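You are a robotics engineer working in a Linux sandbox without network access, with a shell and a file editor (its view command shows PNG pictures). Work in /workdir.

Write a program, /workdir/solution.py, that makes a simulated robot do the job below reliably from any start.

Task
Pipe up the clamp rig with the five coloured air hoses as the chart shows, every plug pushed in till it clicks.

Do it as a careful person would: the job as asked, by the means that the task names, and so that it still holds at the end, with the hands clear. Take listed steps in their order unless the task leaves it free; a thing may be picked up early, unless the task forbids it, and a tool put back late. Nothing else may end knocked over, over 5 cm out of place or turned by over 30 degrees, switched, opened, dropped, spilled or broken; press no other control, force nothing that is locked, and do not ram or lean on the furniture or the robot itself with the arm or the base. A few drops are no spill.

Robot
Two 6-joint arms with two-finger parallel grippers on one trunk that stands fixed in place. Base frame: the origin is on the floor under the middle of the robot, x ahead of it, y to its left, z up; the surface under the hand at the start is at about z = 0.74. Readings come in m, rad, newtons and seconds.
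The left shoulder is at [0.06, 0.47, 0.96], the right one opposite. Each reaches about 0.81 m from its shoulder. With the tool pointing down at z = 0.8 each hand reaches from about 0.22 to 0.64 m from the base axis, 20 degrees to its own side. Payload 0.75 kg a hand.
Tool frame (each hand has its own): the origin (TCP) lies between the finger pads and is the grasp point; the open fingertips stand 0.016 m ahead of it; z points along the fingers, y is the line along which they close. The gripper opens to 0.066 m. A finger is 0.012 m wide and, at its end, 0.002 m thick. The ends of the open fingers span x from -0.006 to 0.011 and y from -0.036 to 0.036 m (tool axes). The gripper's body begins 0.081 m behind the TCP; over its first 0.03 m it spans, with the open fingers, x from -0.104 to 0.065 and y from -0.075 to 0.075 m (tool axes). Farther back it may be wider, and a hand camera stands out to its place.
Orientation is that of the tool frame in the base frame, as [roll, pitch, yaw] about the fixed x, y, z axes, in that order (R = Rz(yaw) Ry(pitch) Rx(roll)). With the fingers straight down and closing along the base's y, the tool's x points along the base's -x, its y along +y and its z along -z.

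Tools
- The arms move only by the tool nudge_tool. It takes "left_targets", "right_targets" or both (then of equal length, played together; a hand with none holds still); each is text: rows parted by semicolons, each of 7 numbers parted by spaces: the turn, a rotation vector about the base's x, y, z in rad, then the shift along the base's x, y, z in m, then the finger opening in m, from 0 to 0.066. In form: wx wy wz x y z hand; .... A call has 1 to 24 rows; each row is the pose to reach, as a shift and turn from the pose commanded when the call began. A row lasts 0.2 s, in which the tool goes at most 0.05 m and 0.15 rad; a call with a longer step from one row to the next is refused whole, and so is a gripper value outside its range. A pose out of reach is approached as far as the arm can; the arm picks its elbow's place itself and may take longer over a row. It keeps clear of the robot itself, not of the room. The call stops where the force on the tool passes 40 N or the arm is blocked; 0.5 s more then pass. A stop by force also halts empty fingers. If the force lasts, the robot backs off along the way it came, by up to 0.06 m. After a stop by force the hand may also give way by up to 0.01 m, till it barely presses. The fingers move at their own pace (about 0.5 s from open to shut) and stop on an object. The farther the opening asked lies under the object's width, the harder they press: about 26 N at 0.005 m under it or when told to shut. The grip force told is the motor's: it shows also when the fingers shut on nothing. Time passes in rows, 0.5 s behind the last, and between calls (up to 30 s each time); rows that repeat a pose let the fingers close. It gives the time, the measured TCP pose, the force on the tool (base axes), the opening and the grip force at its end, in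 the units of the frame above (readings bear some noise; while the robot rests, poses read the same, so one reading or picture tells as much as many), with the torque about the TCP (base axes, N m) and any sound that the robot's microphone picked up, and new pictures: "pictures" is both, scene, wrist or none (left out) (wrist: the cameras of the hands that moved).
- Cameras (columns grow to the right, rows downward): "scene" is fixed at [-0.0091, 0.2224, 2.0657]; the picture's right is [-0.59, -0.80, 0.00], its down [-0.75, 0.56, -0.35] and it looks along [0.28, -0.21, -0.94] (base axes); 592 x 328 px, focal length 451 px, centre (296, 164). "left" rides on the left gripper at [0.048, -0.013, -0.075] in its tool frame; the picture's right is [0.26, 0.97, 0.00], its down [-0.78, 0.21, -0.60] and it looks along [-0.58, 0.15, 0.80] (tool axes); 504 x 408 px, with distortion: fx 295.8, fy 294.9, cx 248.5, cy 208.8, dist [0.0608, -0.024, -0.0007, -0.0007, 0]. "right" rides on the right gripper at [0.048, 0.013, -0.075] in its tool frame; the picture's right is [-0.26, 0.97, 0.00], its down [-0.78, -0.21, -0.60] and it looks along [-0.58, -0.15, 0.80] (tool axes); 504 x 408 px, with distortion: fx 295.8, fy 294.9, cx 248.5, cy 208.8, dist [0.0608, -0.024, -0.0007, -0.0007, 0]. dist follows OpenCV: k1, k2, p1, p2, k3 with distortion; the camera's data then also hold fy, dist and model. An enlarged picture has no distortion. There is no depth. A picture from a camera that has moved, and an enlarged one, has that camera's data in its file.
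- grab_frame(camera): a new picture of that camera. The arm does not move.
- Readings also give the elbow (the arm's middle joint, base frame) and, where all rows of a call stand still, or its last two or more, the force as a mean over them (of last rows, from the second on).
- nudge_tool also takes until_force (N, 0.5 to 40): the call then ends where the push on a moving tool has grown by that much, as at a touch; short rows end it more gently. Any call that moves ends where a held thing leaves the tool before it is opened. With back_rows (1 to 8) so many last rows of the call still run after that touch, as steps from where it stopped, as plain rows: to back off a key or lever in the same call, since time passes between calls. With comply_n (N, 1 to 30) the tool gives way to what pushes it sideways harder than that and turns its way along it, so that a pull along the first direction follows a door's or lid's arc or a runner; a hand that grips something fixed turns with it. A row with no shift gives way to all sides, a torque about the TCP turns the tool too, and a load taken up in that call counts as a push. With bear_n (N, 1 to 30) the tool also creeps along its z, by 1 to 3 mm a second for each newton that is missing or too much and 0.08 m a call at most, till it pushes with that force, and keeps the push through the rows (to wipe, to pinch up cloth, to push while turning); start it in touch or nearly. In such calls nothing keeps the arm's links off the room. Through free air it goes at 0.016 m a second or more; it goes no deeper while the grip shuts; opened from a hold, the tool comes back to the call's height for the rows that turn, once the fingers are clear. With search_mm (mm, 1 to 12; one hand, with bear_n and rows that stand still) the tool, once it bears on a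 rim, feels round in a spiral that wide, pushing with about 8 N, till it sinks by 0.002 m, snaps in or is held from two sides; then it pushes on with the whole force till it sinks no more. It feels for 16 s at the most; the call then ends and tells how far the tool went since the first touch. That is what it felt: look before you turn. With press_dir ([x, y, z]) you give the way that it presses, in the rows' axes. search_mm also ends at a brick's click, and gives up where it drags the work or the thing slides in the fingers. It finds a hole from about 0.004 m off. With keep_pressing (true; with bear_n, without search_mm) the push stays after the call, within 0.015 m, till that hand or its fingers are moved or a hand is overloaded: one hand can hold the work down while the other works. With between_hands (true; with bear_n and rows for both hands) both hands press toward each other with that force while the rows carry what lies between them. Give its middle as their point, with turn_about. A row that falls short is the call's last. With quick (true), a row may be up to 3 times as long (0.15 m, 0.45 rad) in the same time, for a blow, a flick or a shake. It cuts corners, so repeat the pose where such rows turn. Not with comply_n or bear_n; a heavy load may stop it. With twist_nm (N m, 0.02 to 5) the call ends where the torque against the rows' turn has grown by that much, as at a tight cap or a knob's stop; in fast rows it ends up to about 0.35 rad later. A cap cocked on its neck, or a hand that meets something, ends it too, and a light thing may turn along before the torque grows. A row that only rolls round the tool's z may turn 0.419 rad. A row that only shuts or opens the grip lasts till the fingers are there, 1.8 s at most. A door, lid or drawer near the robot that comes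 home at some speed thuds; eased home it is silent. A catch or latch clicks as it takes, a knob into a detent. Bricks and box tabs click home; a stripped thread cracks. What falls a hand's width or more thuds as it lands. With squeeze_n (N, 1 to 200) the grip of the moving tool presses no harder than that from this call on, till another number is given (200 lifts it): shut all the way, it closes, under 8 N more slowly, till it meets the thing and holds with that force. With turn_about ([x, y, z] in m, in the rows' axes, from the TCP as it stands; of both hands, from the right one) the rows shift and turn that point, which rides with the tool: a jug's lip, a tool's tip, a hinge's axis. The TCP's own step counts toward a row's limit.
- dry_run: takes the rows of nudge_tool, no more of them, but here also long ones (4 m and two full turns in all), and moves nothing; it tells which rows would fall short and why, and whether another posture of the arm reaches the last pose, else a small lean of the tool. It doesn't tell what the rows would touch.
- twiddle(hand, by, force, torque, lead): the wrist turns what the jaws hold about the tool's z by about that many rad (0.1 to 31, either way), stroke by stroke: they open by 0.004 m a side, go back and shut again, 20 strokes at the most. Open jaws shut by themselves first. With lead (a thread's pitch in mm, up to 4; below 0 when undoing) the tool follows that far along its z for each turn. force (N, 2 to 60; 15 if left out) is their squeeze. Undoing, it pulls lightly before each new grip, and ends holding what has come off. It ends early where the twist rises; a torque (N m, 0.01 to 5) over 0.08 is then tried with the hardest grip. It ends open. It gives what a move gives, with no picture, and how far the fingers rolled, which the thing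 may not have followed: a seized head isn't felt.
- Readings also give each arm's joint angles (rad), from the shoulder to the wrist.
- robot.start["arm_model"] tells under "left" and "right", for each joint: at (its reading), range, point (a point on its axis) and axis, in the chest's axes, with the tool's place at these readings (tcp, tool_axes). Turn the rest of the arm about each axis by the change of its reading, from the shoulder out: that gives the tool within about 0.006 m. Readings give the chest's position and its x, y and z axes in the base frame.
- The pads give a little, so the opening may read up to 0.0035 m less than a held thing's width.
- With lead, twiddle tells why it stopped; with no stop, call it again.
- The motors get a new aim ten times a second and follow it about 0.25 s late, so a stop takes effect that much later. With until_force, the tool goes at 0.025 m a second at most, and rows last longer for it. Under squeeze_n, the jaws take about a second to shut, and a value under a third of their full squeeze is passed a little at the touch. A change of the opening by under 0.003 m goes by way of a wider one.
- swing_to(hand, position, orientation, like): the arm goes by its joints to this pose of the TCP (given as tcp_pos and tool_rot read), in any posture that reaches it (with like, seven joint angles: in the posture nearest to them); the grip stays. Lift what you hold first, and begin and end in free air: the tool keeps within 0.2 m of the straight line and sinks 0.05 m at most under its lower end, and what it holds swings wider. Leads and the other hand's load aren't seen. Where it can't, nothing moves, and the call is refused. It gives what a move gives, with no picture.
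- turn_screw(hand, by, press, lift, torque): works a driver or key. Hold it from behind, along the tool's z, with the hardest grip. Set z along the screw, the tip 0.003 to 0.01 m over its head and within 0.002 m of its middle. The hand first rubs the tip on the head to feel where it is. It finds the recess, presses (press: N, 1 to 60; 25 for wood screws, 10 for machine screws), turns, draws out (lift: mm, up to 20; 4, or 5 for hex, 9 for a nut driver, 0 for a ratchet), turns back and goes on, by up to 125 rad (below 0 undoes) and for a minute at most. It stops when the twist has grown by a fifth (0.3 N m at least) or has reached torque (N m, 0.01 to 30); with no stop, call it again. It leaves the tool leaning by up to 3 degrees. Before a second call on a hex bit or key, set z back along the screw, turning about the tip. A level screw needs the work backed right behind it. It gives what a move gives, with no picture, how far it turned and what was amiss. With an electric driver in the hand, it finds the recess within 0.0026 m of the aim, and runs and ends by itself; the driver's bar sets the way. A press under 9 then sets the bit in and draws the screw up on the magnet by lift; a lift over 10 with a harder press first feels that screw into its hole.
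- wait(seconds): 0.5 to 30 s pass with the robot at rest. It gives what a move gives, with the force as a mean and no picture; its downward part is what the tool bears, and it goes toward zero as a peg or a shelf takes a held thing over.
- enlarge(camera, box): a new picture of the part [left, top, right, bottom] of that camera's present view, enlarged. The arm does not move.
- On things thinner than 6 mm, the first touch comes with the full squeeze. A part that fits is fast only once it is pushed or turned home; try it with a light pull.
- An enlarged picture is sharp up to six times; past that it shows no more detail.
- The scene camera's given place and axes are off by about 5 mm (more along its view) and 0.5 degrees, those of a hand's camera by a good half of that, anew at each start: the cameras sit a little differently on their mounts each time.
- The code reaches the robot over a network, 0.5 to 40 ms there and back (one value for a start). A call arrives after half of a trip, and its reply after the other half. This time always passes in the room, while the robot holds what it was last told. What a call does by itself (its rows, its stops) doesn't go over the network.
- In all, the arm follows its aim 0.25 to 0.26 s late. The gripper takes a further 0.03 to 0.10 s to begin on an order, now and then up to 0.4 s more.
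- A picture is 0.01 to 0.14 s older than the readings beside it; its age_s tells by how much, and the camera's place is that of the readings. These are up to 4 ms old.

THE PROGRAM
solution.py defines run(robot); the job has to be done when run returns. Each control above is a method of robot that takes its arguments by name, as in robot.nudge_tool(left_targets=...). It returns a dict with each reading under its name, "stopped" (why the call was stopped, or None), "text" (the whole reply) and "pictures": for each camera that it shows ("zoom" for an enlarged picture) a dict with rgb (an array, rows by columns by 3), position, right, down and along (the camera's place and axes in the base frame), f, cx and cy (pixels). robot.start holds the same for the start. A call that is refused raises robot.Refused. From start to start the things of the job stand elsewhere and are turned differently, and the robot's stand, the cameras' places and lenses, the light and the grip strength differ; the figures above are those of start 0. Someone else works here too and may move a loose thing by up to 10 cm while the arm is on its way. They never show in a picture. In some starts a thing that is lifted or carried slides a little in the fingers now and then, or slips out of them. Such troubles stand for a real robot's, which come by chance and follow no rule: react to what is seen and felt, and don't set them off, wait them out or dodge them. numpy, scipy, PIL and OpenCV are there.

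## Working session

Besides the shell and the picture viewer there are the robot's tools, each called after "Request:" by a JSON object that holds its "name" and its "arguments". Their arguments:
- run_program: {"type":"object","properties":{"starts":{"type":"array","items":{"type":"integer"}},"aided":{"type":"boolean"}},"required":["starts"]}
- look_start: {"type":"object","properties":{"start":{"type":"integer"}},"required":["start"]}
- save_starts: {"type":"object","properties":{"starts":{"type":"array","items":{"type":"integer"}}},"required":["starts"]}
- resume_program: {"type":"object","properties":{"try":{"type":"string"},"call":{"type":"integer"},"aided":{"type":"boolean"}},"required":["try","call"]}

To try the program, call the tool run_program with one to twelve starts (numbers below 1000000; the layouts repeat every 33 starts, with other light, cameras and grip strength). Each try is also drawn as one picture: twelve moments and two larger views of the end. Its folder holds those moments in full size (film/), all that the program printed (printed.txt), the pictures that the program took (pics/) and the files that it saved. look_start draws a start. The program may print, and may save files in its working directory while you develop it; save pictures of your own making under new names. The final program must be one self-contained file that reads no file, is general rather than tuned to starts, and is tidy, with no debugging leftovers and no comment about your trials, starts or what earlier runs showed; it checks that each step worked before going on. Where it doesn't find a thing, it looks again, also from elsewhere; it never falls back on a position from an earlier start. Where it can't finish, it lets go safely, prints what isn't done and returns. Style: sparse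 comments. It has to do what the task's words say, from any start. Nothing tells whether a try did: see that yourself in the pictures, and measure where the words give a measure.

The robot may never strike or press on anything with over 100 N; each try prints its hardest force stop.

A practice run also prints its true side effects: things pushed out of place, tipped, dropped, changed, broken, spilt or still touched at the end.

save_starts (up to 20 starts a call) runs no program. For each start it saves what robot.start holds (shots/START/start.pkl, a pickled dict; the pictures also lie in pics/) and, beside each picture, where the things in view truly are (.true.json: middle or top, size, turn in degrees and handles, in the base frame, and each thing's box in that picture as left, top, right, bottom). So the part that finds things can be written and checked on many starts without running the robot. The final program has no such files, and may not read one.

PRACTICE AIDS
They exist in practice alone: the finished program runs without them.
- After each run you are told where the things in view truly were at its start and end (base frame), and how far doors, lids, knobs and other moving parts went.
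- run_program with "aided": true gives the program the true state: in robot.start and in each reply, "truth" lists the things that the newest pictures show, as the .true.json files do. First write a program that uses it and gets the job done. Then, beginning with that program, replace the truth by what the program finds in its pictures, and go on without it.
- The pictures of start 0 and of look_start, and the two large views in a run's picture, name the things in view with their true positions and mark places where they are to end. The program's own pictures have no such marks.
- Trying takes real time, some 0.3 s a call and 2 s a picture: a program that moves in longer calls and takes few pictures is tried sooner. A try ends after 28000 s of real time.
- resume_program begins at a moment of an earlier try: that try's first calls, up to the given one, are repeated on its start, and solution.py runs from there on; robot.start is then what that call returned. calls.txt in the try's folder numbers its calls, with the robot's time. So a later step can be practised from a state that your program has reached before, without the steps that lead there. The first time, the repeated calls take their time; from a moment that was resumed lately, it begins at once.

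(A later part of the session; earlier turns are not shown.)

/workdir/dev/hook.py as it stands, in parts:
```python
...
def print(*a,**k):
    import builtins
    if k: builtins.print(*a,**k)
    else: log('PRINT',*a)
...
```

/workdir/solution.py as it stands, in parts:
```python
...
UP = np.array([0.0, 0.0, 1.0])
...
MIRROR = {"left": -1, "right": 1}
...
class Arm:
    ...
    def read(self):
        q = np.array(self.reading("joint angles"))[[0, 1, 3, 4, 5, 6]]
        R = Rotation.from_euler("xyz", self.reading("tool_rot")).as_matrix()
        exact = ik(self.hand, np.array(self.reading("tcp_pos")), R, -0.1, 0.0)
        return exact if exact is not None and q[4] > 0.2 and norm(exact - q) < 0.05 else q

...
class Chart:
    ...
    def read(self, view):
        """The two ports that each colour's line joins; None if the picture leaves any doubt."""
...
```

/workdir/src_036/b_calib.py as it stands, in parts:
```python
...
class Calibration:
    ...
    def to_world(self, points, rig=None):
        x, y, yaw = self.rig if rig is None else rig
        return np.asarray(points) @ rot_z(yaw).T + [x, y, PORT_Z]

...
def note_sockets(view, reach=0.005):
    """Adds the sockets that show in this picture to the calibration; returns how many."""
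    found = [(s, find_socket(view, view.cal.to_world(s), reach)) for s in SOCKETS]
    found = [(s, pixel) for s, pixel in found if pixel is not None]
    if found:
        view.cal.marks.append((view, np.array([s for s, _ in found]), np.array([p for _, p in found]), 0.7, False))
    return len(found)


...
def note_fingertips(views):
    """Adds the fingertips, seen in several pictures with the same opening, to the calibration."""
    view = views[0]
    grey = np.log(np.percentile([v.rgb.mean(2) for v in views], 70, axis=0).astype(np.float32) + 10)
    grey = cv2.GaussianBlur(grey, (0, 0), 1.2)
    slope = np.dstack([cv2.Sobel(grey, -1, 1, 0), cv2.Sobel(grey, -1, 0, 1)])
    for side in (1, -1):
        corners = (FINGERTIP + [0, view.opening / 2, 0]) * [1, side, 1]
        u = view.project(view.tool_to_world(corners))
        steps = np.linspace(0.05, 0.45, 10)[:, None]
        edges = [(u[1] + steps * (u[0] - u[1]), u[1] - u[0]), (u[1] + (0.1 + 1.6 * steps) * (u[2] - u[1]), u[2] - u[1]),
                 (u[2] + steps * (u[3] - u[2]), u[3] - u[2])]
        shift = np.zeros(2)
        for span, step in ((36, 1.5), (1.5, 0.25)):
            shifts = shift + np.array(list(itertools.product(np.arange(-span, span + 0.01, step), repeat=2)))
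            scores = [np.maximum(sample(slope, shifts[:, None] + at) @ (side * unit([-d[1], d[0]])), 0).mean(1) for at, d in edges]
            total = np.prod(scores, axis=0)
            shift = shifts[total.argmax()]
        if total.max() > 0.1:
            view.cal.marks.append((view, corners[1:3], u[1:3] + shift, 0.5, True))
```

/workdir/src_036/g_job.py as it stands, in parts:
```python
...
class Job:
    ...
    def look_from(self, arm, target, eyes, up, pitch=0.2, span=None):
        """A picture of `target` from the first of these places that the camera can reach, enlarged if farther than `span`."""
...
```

```bash
cd /workdir; cat src/g_job.py
```

```text
# ---------------------------------------------------------------- the job

INSIDE = -0.005
SEATED = 0.009
# Where the tip is tried round the socket's middle (mm, toward the hand and aside): closely, then more widely.
ENTRIES = (((-0.2, 0), (-1.2, 0), (0.8, 0), (-0.4, 1), (-0.4, -1), (-2.2, 0), (1.8, 0)),
           ((-3.2, 0), (2.8, 0), (-1.7, 1.4), (-1.7, -1.4), (0.8, 1.6), (0.8, -1.6), (-4.2, 0)))


class Stroke:
    """The way down into a socket. Each joint keeps its direction along it, so that its lag repeats and can be learnt."""

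    def __init__(self, arm, port, socket, lean):
        self.arm, self.port, self.socket, self.lean = arm, port, socket, lean
        self.shift = np.zeros(3)
        self.way = np.where(self.at(0.0) < self.at(0.02) - 1e-4, -1, 1)
        self.lag = arm.sag + self.way * arm.band
        self.runs = 0

    def at(self, height):
        return self.arm.reach(*upright_pose(self.arm.held, self.socket + self.shift + height * UP, self.lean))

    @property
    def height(self):
        return self.arm.tip[2] - self.socket[2]

    @property
    def miss(self):
        return norm((self.arm.tip - self.socket)[:2])

    def run_up(self, height):
        """Draws back a little and comes down to this height in one motion."""
        arm, top = self.arm, self.at(height + 0.014)
        slack = self.way * np.maximum(2 * arm.band + 0.005 - np.abs(top - self.at(height)), 0)
        rows = [top - slack] * 2 + [self.at(height + 0.014 * k) - slack * k * k for k in (0.7, 0.45, 0.25, 0.1, 0.03, 0.0)]
        arm.station.play({arm: [q + self.lag for q in rows]})
        self.runs += 1
        self.lag += (arm.command - arm.read() - self.lag) / min(self.runs, 2.5)
        arm.sag = self.lag - self.way * arm.band

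    def step(self, down, force):
        """One small step, with the joints set to bear this force straight from below; tells whether the plug followed."""
        arm, height = self.arm, self.height
        J = jacobian(arm.hand, arm.read() + arm.error[:6])
        lift = J[2] + np.cross(J[3:].T, arm.tip - arm.pose()[0])[:, 2]
        lag = self.lag - 2 * (down < 0) * self.way * arm.band
        arm.station.play({arm: [self.at(height - down) + lag - force * lift / JOINT_STIFFNESS]})
        arm.check_grip()
        return (height - self.height) / down > 0.35

    def enter(self):
        """Leads the tip into the socket's mouth, starting over if it strays on the way; tells whether it is in."""
        for bound in (0.0017, 0.0017, 0.002, np.inf):
            for k in range(5):
                self.run_up(0.003)
                if self.miss < 0.0007 + 0.0002 * k:
                    break
            force = 0.0
            while self.miss < bound or self.height < -0.002:
                if force > 7 or self.height <= INSIDE:
                    return self.height <= INSIDE
                force += 0 if self.step(0.002, force) else 2

    def push(self):
        """Presses harder wherever the plug stands still, till it clicks or begins to tip over in the fingers."""
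        station, force = self.arm.station, 4.0
        while not station.clicked and force < 26 and self.height > -0.021 and self.miss < 0.006:
            force += 0 if self.step(0.0025, force) else 3
        if station.clicked:
            self.step(0.002, 6)
        return station.clicked

    def pull(self):
        """A light pull; tells whether the plug came out."""
        force = 0.0
        while force < 11 and self.height < 0.004:
            force += 0 if self.step(-0.003, -force) else 3
        return self.height > -0.002

    def withdraw(self):
        self.arm.move(self.arm.pose()[0] + (0.028 - self.height) * UP, step=0.008)


class Job:
    def __init__(self, robot):
        self.station = Station(robot)
        self.cal, self.arms = self.station.cal, self.station.arms
        self.room = Room(self.station)
        self.overview = []
        self.setbacks = 0
        self.tried, self.missed = [], []
        self.entered = None
        self.ports = []

    @property
    def takers(self):
        """The arms that are fit for a port that the present hose still needs."""
        return {arm for port in self.ports if port not in self.room.seated for arm in self.room.hands_for(port)}

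    def other(self, arm):
        return next(a for a in self.arms.values() if a is not arm)

    def park(self, arm):
        q = arm.solve(*park_pose(arm.hand))
        if np.abs(q - arm.read()).max() > 0.08:
            self.room.travel({arm: q}, WIDE)

    # Looking for loose plugs

    def look_from(self, arm, target, eyes, up, pitch=0.2, span=None):
        """A picture of `target` from the first of these places that the camera can reach, enlarged if farther than `span`."""
        for eye in eyes:
            q = arm.solve(*arm.aimed(eye, target, up, pitch), 0.1)
            if q is None or q[4] < 0.2:
                continue
            balls = body(arm, q, WIDE)
            other = self.other(arm)
            if self.room.gap(balls) > 0.02 and not self.room.brush(balls, True) and ball_gap(balls, body(other, other.read())) > 0.035:
                try:
                    self.room.travel({arm: q}, WIDE)
                except NoWay:
                    continue
                return arm.look(target, norm(eye - target) / span if span else 1)
        return None

    def look_down(self, arm, target, height, slope=0.0, span=None):
        outward = unit((target - shoulder(arm.hand)) * [1, 1, 0])
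        aside = np.cross(UP, outward) * slope
        eyes = [target + (height + h) * (UP + aside + k * outward) for h in (0, 0.06, 0.12, 0.18) for k in (0.1, -0.2, -0.5, -0.8)]
        return self.look_from(arm, target, eyes, -outward, span=span)

    def read_chart(self):
        for hand, back, aside in itertools.product(reversed(HANDS), (0.2, 0.15), (0.0, 0.1, -0.1)):
            arm, chart = self.arms[hand], self.room.chart
            target = self.cal.to_world([0.21, 0.08, 0.07]) if chart is None else chart.at([0.15, 0.16])[0]
            self.park(self.other(arm))
            view = self.look_from(arm, target, [self.cal.to_world([-back, aside - 0.02 * MIRROR[hand], z]) for z in (0.29, 0.33)], -UP, 0.36)
            found = view and Chart.find(view, self.cal.rig)
            if found:
                self.room.chart = found
                pairs = found.read(view)
                if pairs:
                    return pairs
        raise Halt("the chart couldn't be read")

    def survey(self):
        """Pictures of the table; after a setback also of the rig and round it, from new places."""
        self.overview = []
        shift = 0.03 * min(self.setbacks, 1) * heading(2.4 * self.setbacks)
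        for hand, ys in (("left", (0.45, 0.2)), ("right", (-0.45, -0.25, -0.03))):
            arm = self.arms[hand]
            targets = [np.array([0.36 if abs(y) > 0.1 else 0.29, y, TABLE]) + shift for y in ys]
            if self.setbacks:
                targets += [self.cal.to_world([x, 0.04 - y * MIRROR[hand], -0.052]) + shift for x, y in ((-0.08, 0.06), (0.06, 0.18))]
            self.overview += [self.look_down(arm, target, 0.3) for target in targets]
            self.park(arm)
        self.overview = [view for view in self.overview if view]

    def inspect(self):
        """Looks over the rig with the free hands, and strikes off the ports that have come open again."""
        self.station.popped = False
        for arm in [arm for arm in self.arms.values() if not arm.held]:
            for x, slope in ((-0.08, -0.2), (-0.02, 0.2)):
                view = self.look_down(arm, self.cal.to_world([x, 0.04 - 0.07 * MIRROR[arm.hand], 0]), 0.27, slope)
                for name in [name for name in self.room.seated if view and is_open(view, self.cal.port(name))]:
                    print(f"{self.room.seated.pop(name)} hose: it has come out of port {name}")
            self.park(arm)

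    def loose(self, plugs):
        anchor = self.room.anchor
        return [p for p in plugs if all(norm(p.centre - self.cal.port(name) - SEATED * UP) > 0.02 for name in self.room.seated)
                and (anchor is None or norm(p.centre - anchor) < HOSE_LENGTH + 0.04)]

    def doubt(self, lead):
        """How little a plug seen from afar is worth a near look."""
        tries = sum(norm(lead.centre - centre) < 0.04 for _, centre, _ in self.tried)
        on_rig = self.room.gap((np.r_[lead.centre[:2], TABLE + 0.01][None], 0)) < 0
        expected = self.room.free_end is not None and norm(lead.centre - self.room.free_end) < 0.06
        return 0.15 * (tries + on_rig - 2 * expected) - lead.score

    def look_round(self):
        """Pictures from all sides of the place where the present hose leaves the rig."""
        target, views = self.room.anchor + 0.02 * UP, []
        for arm in self.arms.values():
            home = np.arctan2(*(shoulder(arm.hand) - target)[1::-1]) + 0.15 * np.sin(2.4 * self.setbacks)
            for aside, rise in ((-1.05, 0.8), (-0.5, 0.35), (0.5, 0.35), (1.05, 0.8)):
                eyes = [target + d * (np.cos(rise + more) * heading(home + k * aside) + np.sin(rise + more) * UP)
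                        for k in (1, 0.7) for more in (0, 0.2) for d in (0.33, 0.29)]
                views.append(self.look_from(arm, target, eyes, -UP))
            self.park(arm)
        return [view for view in views if view]

    def locate(self, colour):
        """Yields loose plugs of one hose, place by place, with the near pictures that show them."""
        anchor = self.room.anchor
        if anchor is not None and not self.overview:
            views = self.look_round()
            plugs = find_plugs(views, colour, (anchor - 0.22) * [1, 1, 0] + TABLE * UP, anchor + [0.22, 0.22, 0.02], keep=6)
            yield from (([plug], views) for plug in self.loose(plugs)[:1] if plug.score > 0.33)
        if not self.overview:
            self.survey()
        low, high = [0.1, -0.8, TABLE + 0.002], [0.8, 0.8, TABLE + (0.12 if self.setbacks or anchor is not None else 0.02)]
        leads = distinct(self.loose(plug for view in self.overview for plug in find_plugs([view], colour, low, high)), 0.06)
        for lead in sorted(leads, key=self.doubt)[:5]:
            for arm in sorted(self.arms.values(), key=lambda a: norm(shoulder(a.hand) - lead.centre)):
                views = [self.look_down(arm, lead.centre, 0.2, slope, 0.23) for slope in (-0.25, 0.25)]
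                views = [view for view in views if view]
                if views:
                    break
            low, high = (lead.centre - 0.15) * [1, 1, 0] + (TABLE - 0.012) * UP, lead.centre + [0.15, 0.15, 0.08]
            plugs = self.loose(find_plugs(views, colour, low, high))
            plugs = [polish(views, colour, plug) for plug in plugs if plug.score > max(0.35, 0.65 * plugs[0].score)]
            if plugs:
                yield plugs[:2], views
            self.park(arm)

    # Gripping

    def refind(self, view, colour, plug):
        found = improve([view], colour, plug, 0.003, 0.1)
        if found.score < 0.5:
            near = find_plugs([view], colour, plug.centre - 0.035, plug.centre + 0.035, plug.axis)
            near = [p for p in near if p.axis @ plug.axis > 0.8 and norm(p.centre - plug.centre) < 0.03]
            found = max([found] + near, key=lambda p: p.score - 5 * norm(p.centre - plug.centre))
        if found.score < (0.3 if colour == "white" else 0.4):
            raise Halt(f"the {colour} plug is no longer where it was")
        return polish([view], colour, found)

    def take(self, arm, colour, plug, side, slant, neighbour=None):
        """Grips a plug, looking twice on the way in."""
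        opening, shift = 0.028, np.zeros(3)
        if neighbour is not None:
            y = grasp_pose(plug, side, slant)[1][:, 1]
            apart = (neighbour.centre - plug.centre) @ y
            if abs(apart) < 0.034 and norm(neighbour.centre - plug.centre) < 0.05:
                opening = 0.024
                shift = y * np.sign(apart) * min(0, max(abs(apart) / 2, 0.0085) - 0.013)
        depth, self.room.free_end = self.room.grip_depth(arm, plug, side, slant), plug.centre
        p, R = grasp_pose(plug, side, slant, depth)
        self.room.travel({arm: arm.reach(p + shift - 0.07 * R[:, 2], R)}, opening)
        plug = self.refind(arm.look(), colour, plug)
        for _ in range(3):
            p, R = grasp_pose(plug, side, slant, depth)
            arm.move(p + shift - 0.03 * R[:, 2], R, step=0.012)
            before, plug = plug, self.refind(arm.look(plug.at(-0.008), 2), colour, plug)
            if norm(plug.centre - before.centre) < 0.007:
                break
        p = grasp_pose(plug, side, slant, depth)[0] + shift
        for back in (0, 0.025):
            if back:
                arm.move(p - back * R[:, 2], R, step=0.008)
            arm.move(p - 0.007 * R[:, 2], R, step=0.006)
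            if norm(p - arm.pose()[0]) > 0.015:
                raise Halt(f"something is in the way to the {colour} plug")
            if arm.close_in(p, R) < 0.003:
                break
        held = plug.within(*arm.pose())
        arm.stay(0.0, 4)
        arm.held, self.room.free_end, self.missed = Plug(held.centre * [1, 0, 1], held.axis * [1, 0, 1]), None, []
        arm.check_grip()

    def gauge_held(self, arm, colour):
        """Measures how the plug sits between the fingers; returns how far its tip has moved there."""
        arm.check_grip()
        view = arm.look(arm.held.placed(*arm.pose()).at(-0.004), 2.2)
        plug = find_held(view, colour, arm.held)
        if plug.score < 0.33:
            raise BadGrip(arm, "isn't seen")
        before, arm.held = arm.held, plug
        return norm(arm.held.at(TIP) - before.at(TIP))

    def draw_out(self, arm, colour, plug, stretch, side, slant):
        """Lifts a plug that is hemmed in by a stretch of its hose."""
        p, R = grasp_pose(stretch, side, slant, self.room.grip_depth(arm, stretch, side, slant))
        self.room.travel({arm: arm.reach(p - 0.07 * R[:, 2], R)}, 0.028)
        arm.move(p - 0.007 * R[:, 2], R, step=0.008)
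        arm.close_in(p, R)
        arm.stay(0.0, 4)
        if not EMPTY < arm.width < HOLD_RANGE[0]:
            raise Halt(f"the {colour} hose wasn't caught")
        arm.held = Plug(stretch.at(norm(plug.centre - stretch.centre)), stretch.axis).within(*arm.pose())
        for back in (0, 0.06):
            arm.move(p + 0.045 * UP - back * R[:, 2], R, step=0.008)

    def holds(self, arm, plug, hose, ports):
        """The ways to get hold of a plug, by itself or by a stretch of its hose: (cost, what is gripped, side, slant)."""
        other = self.other(arm)
        parked, good = body(other, other.solve(*park_pose(other.hand))), self.room.slants(arm, ports)
        unfit = len(ports) == 1 and arm not in self.takers
        things = [(plug, (44, 50, 56, 63, 80, 95, 115), 4 * unfit)]
        if self.room.anchor is not None and self.setbacks:
            axes = unit(hose[:-2] - hose[2:])
            things += [(Plug(hose[k + 1] - GRIP_AT * axes[k], axes[k]), (50, 63, 80), 4 + 0.25 * k) for k in range(4)]
< truncated lines 295-357 >
...ot in itertools.product(np.radians(range(-180, 180, 30)), (place, plug.centre)):
            T = rot_z(angle)
            shift = (pivot - T @ plug.centre) * [1, 1, 0]
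            q = holder.solve(T @ p + shift, T @ R, 0.2)
            if q is not None and q[4] > 0.2 and self.room.gap(body(holder, q)) > 0.03:
                turned = plug.placed(shift, T)
                total = self.hanging_grasp(self.other(holder), turned, hose @ T.T + shift, ports, q)[0] + 0.7 + 0.3 * abs(angle)
                if total < cost:
                    best, cost = (q, turned.centre), total
        return best

    def dangle(self, holder, colour, ports):
        """Hangs the hose so that the other hand can grip its far plug, and tells how: (plug, side, slant)."""
        taker, s = self.other(holder), MIRROR[holder.hand]
        place = np.array([0.33, -0.15 * s, 0.905])
        for yaw in np.radians((0, -70, 70)) * s:
            hang = holder.reach(place - 0.085 * heading(yaw) + 0.235 * UP, frame(-UP - 0.15 * heading(yaw), -heading(yaw))), place
            for last in (False, True):
                self.park(taker)
                self.room.travel({holder: hang[0]}, floor=1.06)
                self.station.act("wait", seconds=4)
                self.gauge_held(holder, colour)
                found = self.find_hanging(taker, colour, hang[1])
                if not found:
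                    break
                cost, side, slant = self.hanging_grasp(taker, *found, ports, holder.read())
                hang = not last and cost > 2 and self.better_hang(holder, *found, ports, place, cost)
                if not hang:
                    if cost < 3.5 + 0.5 * self.setbacks:
                        return found[0], side, slant
                    break
        raise BadGrip(holder, "hangs its hose so that the far plug can't be gripped")

    def hand_over(self, holder, colour, ports):
        """One hand dangles the hose, and the other grips the plug that hangs from it."""
        taker = self.other(holder)
        plug, side, slant = self.dangle(holder, colour, ports)
        self.take(taker, colour, plug, side, slant)
        # Drawing back brings the hose in front of the gripper.
        p, R = taker.pose()
        for back in (0.15, 0.11, 0.07):
            path = taker.line(p + back * unit(side * [1, 1, 0]) + 0.07 * UP, R)
            sweep = [body(taker, q) for q in path or []]
            if path and all(min(self.room.gap(balls), ball_gap(balls, body(holder, holder.read()))) > 0.01 for balls in sweep):
                taker.follow(path)
                break
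        self.gauge_held(taker, colour)

    # Plugging in

    def share(self, ports):
        """Which holding hand takes which port, and how it leans there; the right hand comes first."""
        hands = {port: self.room.hands_for(port) for port in ports}
        holders = [arm for arm in reversed(self.arms.values()) if arm.held]
        able = [arm for arm in holders if any(arm in hands[port] for port in ports)] or holders
        leans = {(arm, port): arm in hands[port] and self.room.leans(arm, arm.held, self.cal.port(port)) for arm in able for port in ports}
        plans = []
        for order in itertools.permutations(ports, len(able)):
            pairs, crossed = list(zip(able, order)), max(0, PORTS[order[0]][1] - PORTS[order[-1]][1])
            if crossed < 0.03 and all(leans[pair] for pair in pairs):
                cost = sum(leans[pair][0][0] for pair in pairs) + 100 * crossed - 40 * PORTS[order[0]][0] * (len(able) < len(holders))
                plans.append((cost, [(*pair, leans[pair][0][1]) for pair in pairs]))
        if not plans:
            stuck = [arm for arm in able if not leans[arm, near_port(arm, ports)]]
            raise BadGrip((stuck or able)[-1], "can't be brought to its port")
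        plan = min(plans, key=lambda plan: plan[0])[1]
        # A hand that has no port within easy reach only bears its end for the time being.
        return plan + [(arm, next(p for p in ports if p != plan[0][1]), -2.5 * MIRROR[arm.hand]) for arm in holders if arm not in able]

    def waiting_place(self, arm, port, lean, partner):
        """Joint angles at which the second hand holds its plug near its port, clear of the first hand's work."""
        first, first_port, first_lean = partner
        socket = self.cal.port(first_port)
        p, R = upright_pose(first.held, socket, first_lean)
        busy = [body(first, q, 0.03) for q in (first.solve(p + d, R) for d in (-0.012 * UP, 0.05 * UP, -0.08 * R[:, 2])) if q is not None]
        options = []
        for away, bearing, height in itertools.product((0, 0.03, 0.06, 0.09, 0.12, 0.15), (-0.6, 0, 0.6), (0.06, 0.11)):
            tip = self.cal.port(port) + away * heading(lean + bearing) + height * UP
            q = arm.solve(*upright_pose(arm.held, tip, lean))
            if q is not None and q[4] > 0.2:
                balls = body(arm, q)
                apart = min(ball_gap(balls, b) for b in busy)
                if apart > 0.025 and self.room.gap(balls) > 0.015 and norm(tip - socket) < HOSE_LENGTH - 0.07:
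                    options.append((norm(tip - socket) * 5 + 30 * max(0, 0.05 - apart) + self.room.brush(balls), q))
        if not options:
            raise NoWay("the hands are in each other's way")
        return min(options, key=lambda option: option[0])[1]

    def insert(self, colour, ports):
        plan = self.share(ports)
        arm, port, lean = plan[0]
        socket = self.cal.port(port)
        goals = {arm: arm.reach(*upright_pose(arm.held, socket + 0.05 * UP, lean))}
        try:
            if len(plan) > 1:
                goals[plan[1][0]] = self.waiting_place(*plan[1], plan[0])
            self.room.travel(goals)
        except NoWay:
            raise BadGrip(max((entry[0] for entry in plan), key=lambda a: a.tip[2]), "has no free way to its port") from None
        self.station.clicked = False
        for back, aside in ENTRIES[self.missed.count(port) % 2]:
            stroke = self.line_up(arm, colour, port, socket, lean)
            socket, stroke.socket = stroke.socket, stroke.socket + rot_z(lean) @ [back, aside, 0] / 1000
            if stroke.enter():
                self.entered = stroke
                return
            stroke.withdraw()
        self.missed.append(port)
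        raise Halt(f"the {colour} plug didn't go into port {port}")

    def viewpoints(self, arm, socket, lean):
        """Level shifts of the tip, the smallest first, at which the socket is within the hand's picture."""
        shifts = []
        for back, aside in ((0, 0), (6, 0), (8, 9), (8, -9), (14, 14), (14, -14), (24, 16), (24, -16)):
            shift = rot_z(lean) @ [back, aside, 0] / 1000
            q = arm.solve(*upright_pose(arm.held, socket + shift + 0.008 * UP, lean))
            if q is not None and self.room.gap(body(arm, q)) > 0.003:
                view = arm.sight(q)
                if view.inside(view.project(socket + RING[1] * heading(lean)), 6):
                    shifts.append(shift)
        return shifts or [np.zeros(3)]

    def line_up(self, arm, colour, port, socket, lean):
        """Brings the tip to just over the socket, as this hand sees both."""
        for _ in range(3):
            arm.move(*upright_pose(arm.held, socket + 0.024 * UP, lean), step=0.008)
            if self.gauge_held(arm, colour) < 0.002:
                break
        stroke = Stroke(arm, port, socket, lean)
        shifts = self.viewpoints(arm, socket, lean)
        for height in (0.01, 0.008, 0.006):
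            stroke.shift = shifts[0]
            stroke.run_up(height)
            seen = gauge_socket(arm.look(stroke.socket, 3.5), stroke.socket)
            if seen is not None:
                stroke.socket, off = seen, norm(seen - stroke.socket)
                if off < 0.002:
                    break
            elif height < 0.01:
                shifts = shifts[1:] or shifts
        stroke.shift = np.zeros(3)
        if stroke.socket is socket:
            self.room.blind.append((socket, lean))
            stroke.withdraw()
            raise Halt(f"port {port} is hidden")
        return stroke

    def seat(self, colour):
        """Pushes the entered plug home. One that was let go without a click is gripped anew where it stands."""
        stroke = self.entered
        arm, port = stroke.arm, stroke.port
        again = not arm.held and not self.station.clicked
        if again:
            self.entered = None
            lean = min(self.room.leans(arm, nominal_hold(), stroke.socket), default=(0, stroke.lean))[1]
            self.take(arm, colour, Plug(stroke.socket + 0.012 * UP, -UP), heading(lean), SLANT)
            self.gauge_held(arm, colour)
            self.entered = stroke = Stroke(arm, port, np.r_[arm.tip[:2], stroke.socket[2]], lean)
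        deep = again and stroke.height < SEATED - TIP + 0.002
        if not (stroke.push() if arm.held else self.station.clicked):
            self.gauge_held(arm, colour)
            if stroke.height > INSIDE + 0.002 or arm.held.placed(*arm.pose()).axis[2] > -0.9:
                self.entered = None
                stroke.withdraw()
                raise Halt(f"the {colour} plug missed port {port}")
            if not again:
                raise BadGrip(arm, f"didn't click into port {port}")
            if stroke.pull():
                self.entered = None
                raise Halt(f"the {colour} plug didn't click into port {port}")
            if not deep:
                raise BadGrip(arm, f"is stuck in port {port}")
        self.entered = None
        self.room.seated[port] = colour
        self.let_go(arm)
        self.park(arm)

    # Going on after setbacks

    def let_go(self, arm):
        arm.follow([arm.read()])
        arm.held = None
        arm.stay(RELEASE)
        p, R = arm.pose()
        for way in (-0.08 * R[:, 2], -0.04 * R[:, 2] + 0.04 * UP, 0.05 * UP):
            path = arm.line(p + way, R, 0.012)
            if path:
                arm.follow(path)
                break

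    def put_down(self, arm):
        """Lets go, over the table unless something else bears the hose."""
        anchor = self.room.anchor
        if arm.width > EMPTY and not self.other(arm).held and not self.entered:
            places = self.room.lying_places(arm)[:3]
            if anchor is not None:
                places[:0] = self.room.standing_places(arm, self.takers)[:3]
            for q in places:
                with contextlib.suppress(NoWay):
                    if arm.width < HOLD_RANGE[0]:
                        # A plug that is held by its hose hangs low.
                        self.room.travel({arm: self.room.lifted(arm, q, 0.08)})
                    self.room.travel({arm: q})
                    break
        if anchor is not None:
            # The hose draws its plug a little toward the rig.
            self.room.free_end = np.r_[arm.tip[:2] + 0.04 * unit((anchor - arm.tip)[:2]), TABLE + 0.025]
        self.let_go(arm)

    def pass_on(self, arm, colour):
        """Sets the last plug of a hose down for the other hand."""
        self.gauge_held(arm, colour)
        self.put_down(arm)
        self.park(arm)
        views = [self.look_down(self.other(arm), self.room.free_end, 0.24, slope, 0.26) for slope in (-0.2, 0.2)]
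        self.overview = [view for view in views if view]

    def recover(self, trouble):
        holders = [arm for arm in self.arms.values() if arm.held]
        bad = [arm for arm in holders if not HOLD_RANGE[0] < arm.width < HOLD_RANGE[1]]
        if isinstance(trouble, BadGrip):
            bad = [arm for arm in holders if arm in bad or arm is trouble.arm]
        elif self.entered:
            bad = [arm for arm in holders if arm in bad or arm is self.entered.arm]
        elif self.setbacks % 3 == 0:
            bad = bad or holders[:1]
        for arm in bad:
            self.put_down(arm)
        for arm in self.arms.values():
            if not arm.held and not (self.entered and arm is self.entered.arm):
                if arm.opening < WIDE and arm not in bad:
                    self.let_go(arm)
                self.park(arm)
        if self.station.popped and not self.entered:
            self.inspect()
        if not any(arm.held for arm in self.arms.values()):
            self.overview = []

    def step(self, colour, todo):
        holders = [arm for arm in self.arms.values() if arm.held]
        if self.entered:
            self.seat(colour)
        elif len(holders) == len(todo) == 1 and holders[0] not in self.takers:
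            self.pass_on(holders[0], colour)
        elif len(holders) == len(todo):
            self.insert(colour, todo)
        elif holders:
            self.hand_over(holders[0], colour, todo)
        else:
            self.fetch(colour, todo)

    def pipe(self, colour, ports):
        """Plugs in both ends of one hose."""
        self.room.hose, self.room.free_end, self.room.blind = colour, None, []
        self.ports, self.setbacks, self.tried, trouble = ports, 0, [], None
        for _ in range(40):
            try:
                if trouble:
                    self.recover(trouble)
                    trouble = None
                todo = [port for port in ports if port not in self.room.seated]
                if not todo:
                    return
                self.step(colour, todo)
            except Halt as halt:
                print(f"{colour} hose: {halt}")
                self.setbacks, trouble = self.setbacks + 1, halt
                if self.setbacks == 10:
                    break
        self.clear_hands()

    def clear_hands(self):
        for arm in self.arms.values():
            for release in (self.put_down, self.let_go):
                if arm.held:
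                    with contextlib.suppress(Halt):
                        release(arm)
        self.entered, self.overview = None, []
        for arm in self.arms.values():
            with contextlib.suppress(Halt):
                self.park(arm)


def run(robot):
    job = Job(robot)
    try:
        calibrate(job.station)
        chart = job.read_chart()
    except Halt as halt:
        print(f"Not done: no hose is plugged in, as {halt}.")
        return
    # From left to right, so that the finished hoses stay out of the way.
    colours = sorted(chart, key=lambda colour: -min(PORTS[port][1] for port in chart[colour]))
    for _ in range(3):
        for colour in colours:
            job.pipe(colour, chart[colour])
        with contextlib.suppress(Halt):
            job.inspect()
        job.clear_hands()
        if len(job.room.seated) == len(PORTS):
            print("All five hoses have clicked in at both ends.")
            return
    for colour in colours:
        for port in set(chart[colour]) - set(job.room.seated):
            print(f"Not done: the {colour} hose isn't in port {port}.")
```

```bash
cd /workdir; python3 - <<'E'
import re
p='src/b_calib.py'; s=open(p).read()
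s=s.replace('to the calibration; returns how many."""','to the calibration."""').replace("0.7, False))\n    return len(found)\n","0.7, False))\n")
open(p,'w').write(s)
p='src/g_job.py'; s=open(p).read()
old="""            view = self.look_from(arm, target, [self.cal.to_world([-back, aside - 0.02 * MIRROR[hand], z]) for z in (0.29, 0.33)], -UP, 0.36)
"""
new="""            eyes = [self.cal.to_world([-back, aside - 0.02 * MIRROR[hand], z]) for z in (0.29, 0.33)]
            view = self.look_from(arm, target, eyes, -UP, 0.36)
"""
assert old in s
open(p,'w').write(s.replace(old,new))
E
diff -r src src_036; cat src/*.py > solution.py; python3 -c "import solution; print('ok')"; python3 -m pyflakes solution.py 2>&1 | head; head -40 solution.py; md5sum solution.py; df -h /workdir | tail -1
```

```text
diff -r src/b_calib.py src_036/b_calib.py
247c247
<     """Adds the sockets that show in this picture to the calibration."""
---
>     """Adds the sockets that show in this picture to the calibration; returns how many."""
251a252
>     return len(found)
diff -r src/g_job.py src_036/g_job.py
138,139c138
<             eyes = [self.cal.to_world([-back, aside - 0.02 * MIRROR[hand], z]) for z in (0.29, 0.33)]
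<             view = self.look_from(arm, target, eyes, -UP, 0.36)
---
>             view = self.look_from(arm, target, [self.cal.to_world([-back, aside - 0.02 * MIRROR[hand], z]) for z in (0.29, 0.33)], -UP, 0.36)
ok
python3.13: No module named pyflakes
"""Pipes up the clamp rig: five air hoses, ten push-in plugs."""
import contextlib
import copy
import itertools

import cv2
import numpy as np
from scipy.optimize import least_squares, nnls
from scipy.spatial.distance import cdist
from scipy.spatial.transform import Rotation

# ---------------------------------------------------------------- geometry

HANDS = ("left", "right")
UP = np.array([0.0, 0.0, 1.0])
TABLE = 0.74
PORT_Z = TABLE + 0.052

# Sockets in the rig's own frame: origin at port 2, x away from the robot.
PORTS = {name: np.array(mm) / 1000.0 for name, mm in {
    "S": (0, 180, 10), "P": (0, 96, 0), "1": (0, 48, 0), "2": (0, 0, 0), "3": (0, -48, 0), "4": (0, -96, 0),
    "A": (-108, 122, 0), "B": (-108, 68, 0), "C": (-108, -23, 0), "D": (-108, -77, 0)}.items()}
SOCKETS = np.array(list(PORTS.values()))


def unit(v):
    v = np.asarray(v, float)
    return v / (np.linalg.norm(v, axis=-1, keepdims=True) + 1e-12)


def norm(v):
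    return float(np.linalg.norm(v))


def turn(vector):
    return cv2.Rodrigues(np.asarray(vector, float))[0]


def turn_of(R):
    return Rotation.from_matrix(R).as_rotvec()
065398419f2e2bce8ec7b9437e7aa31d  solution.py
/dev/vda        252G  2.1G   80G   3% /
```

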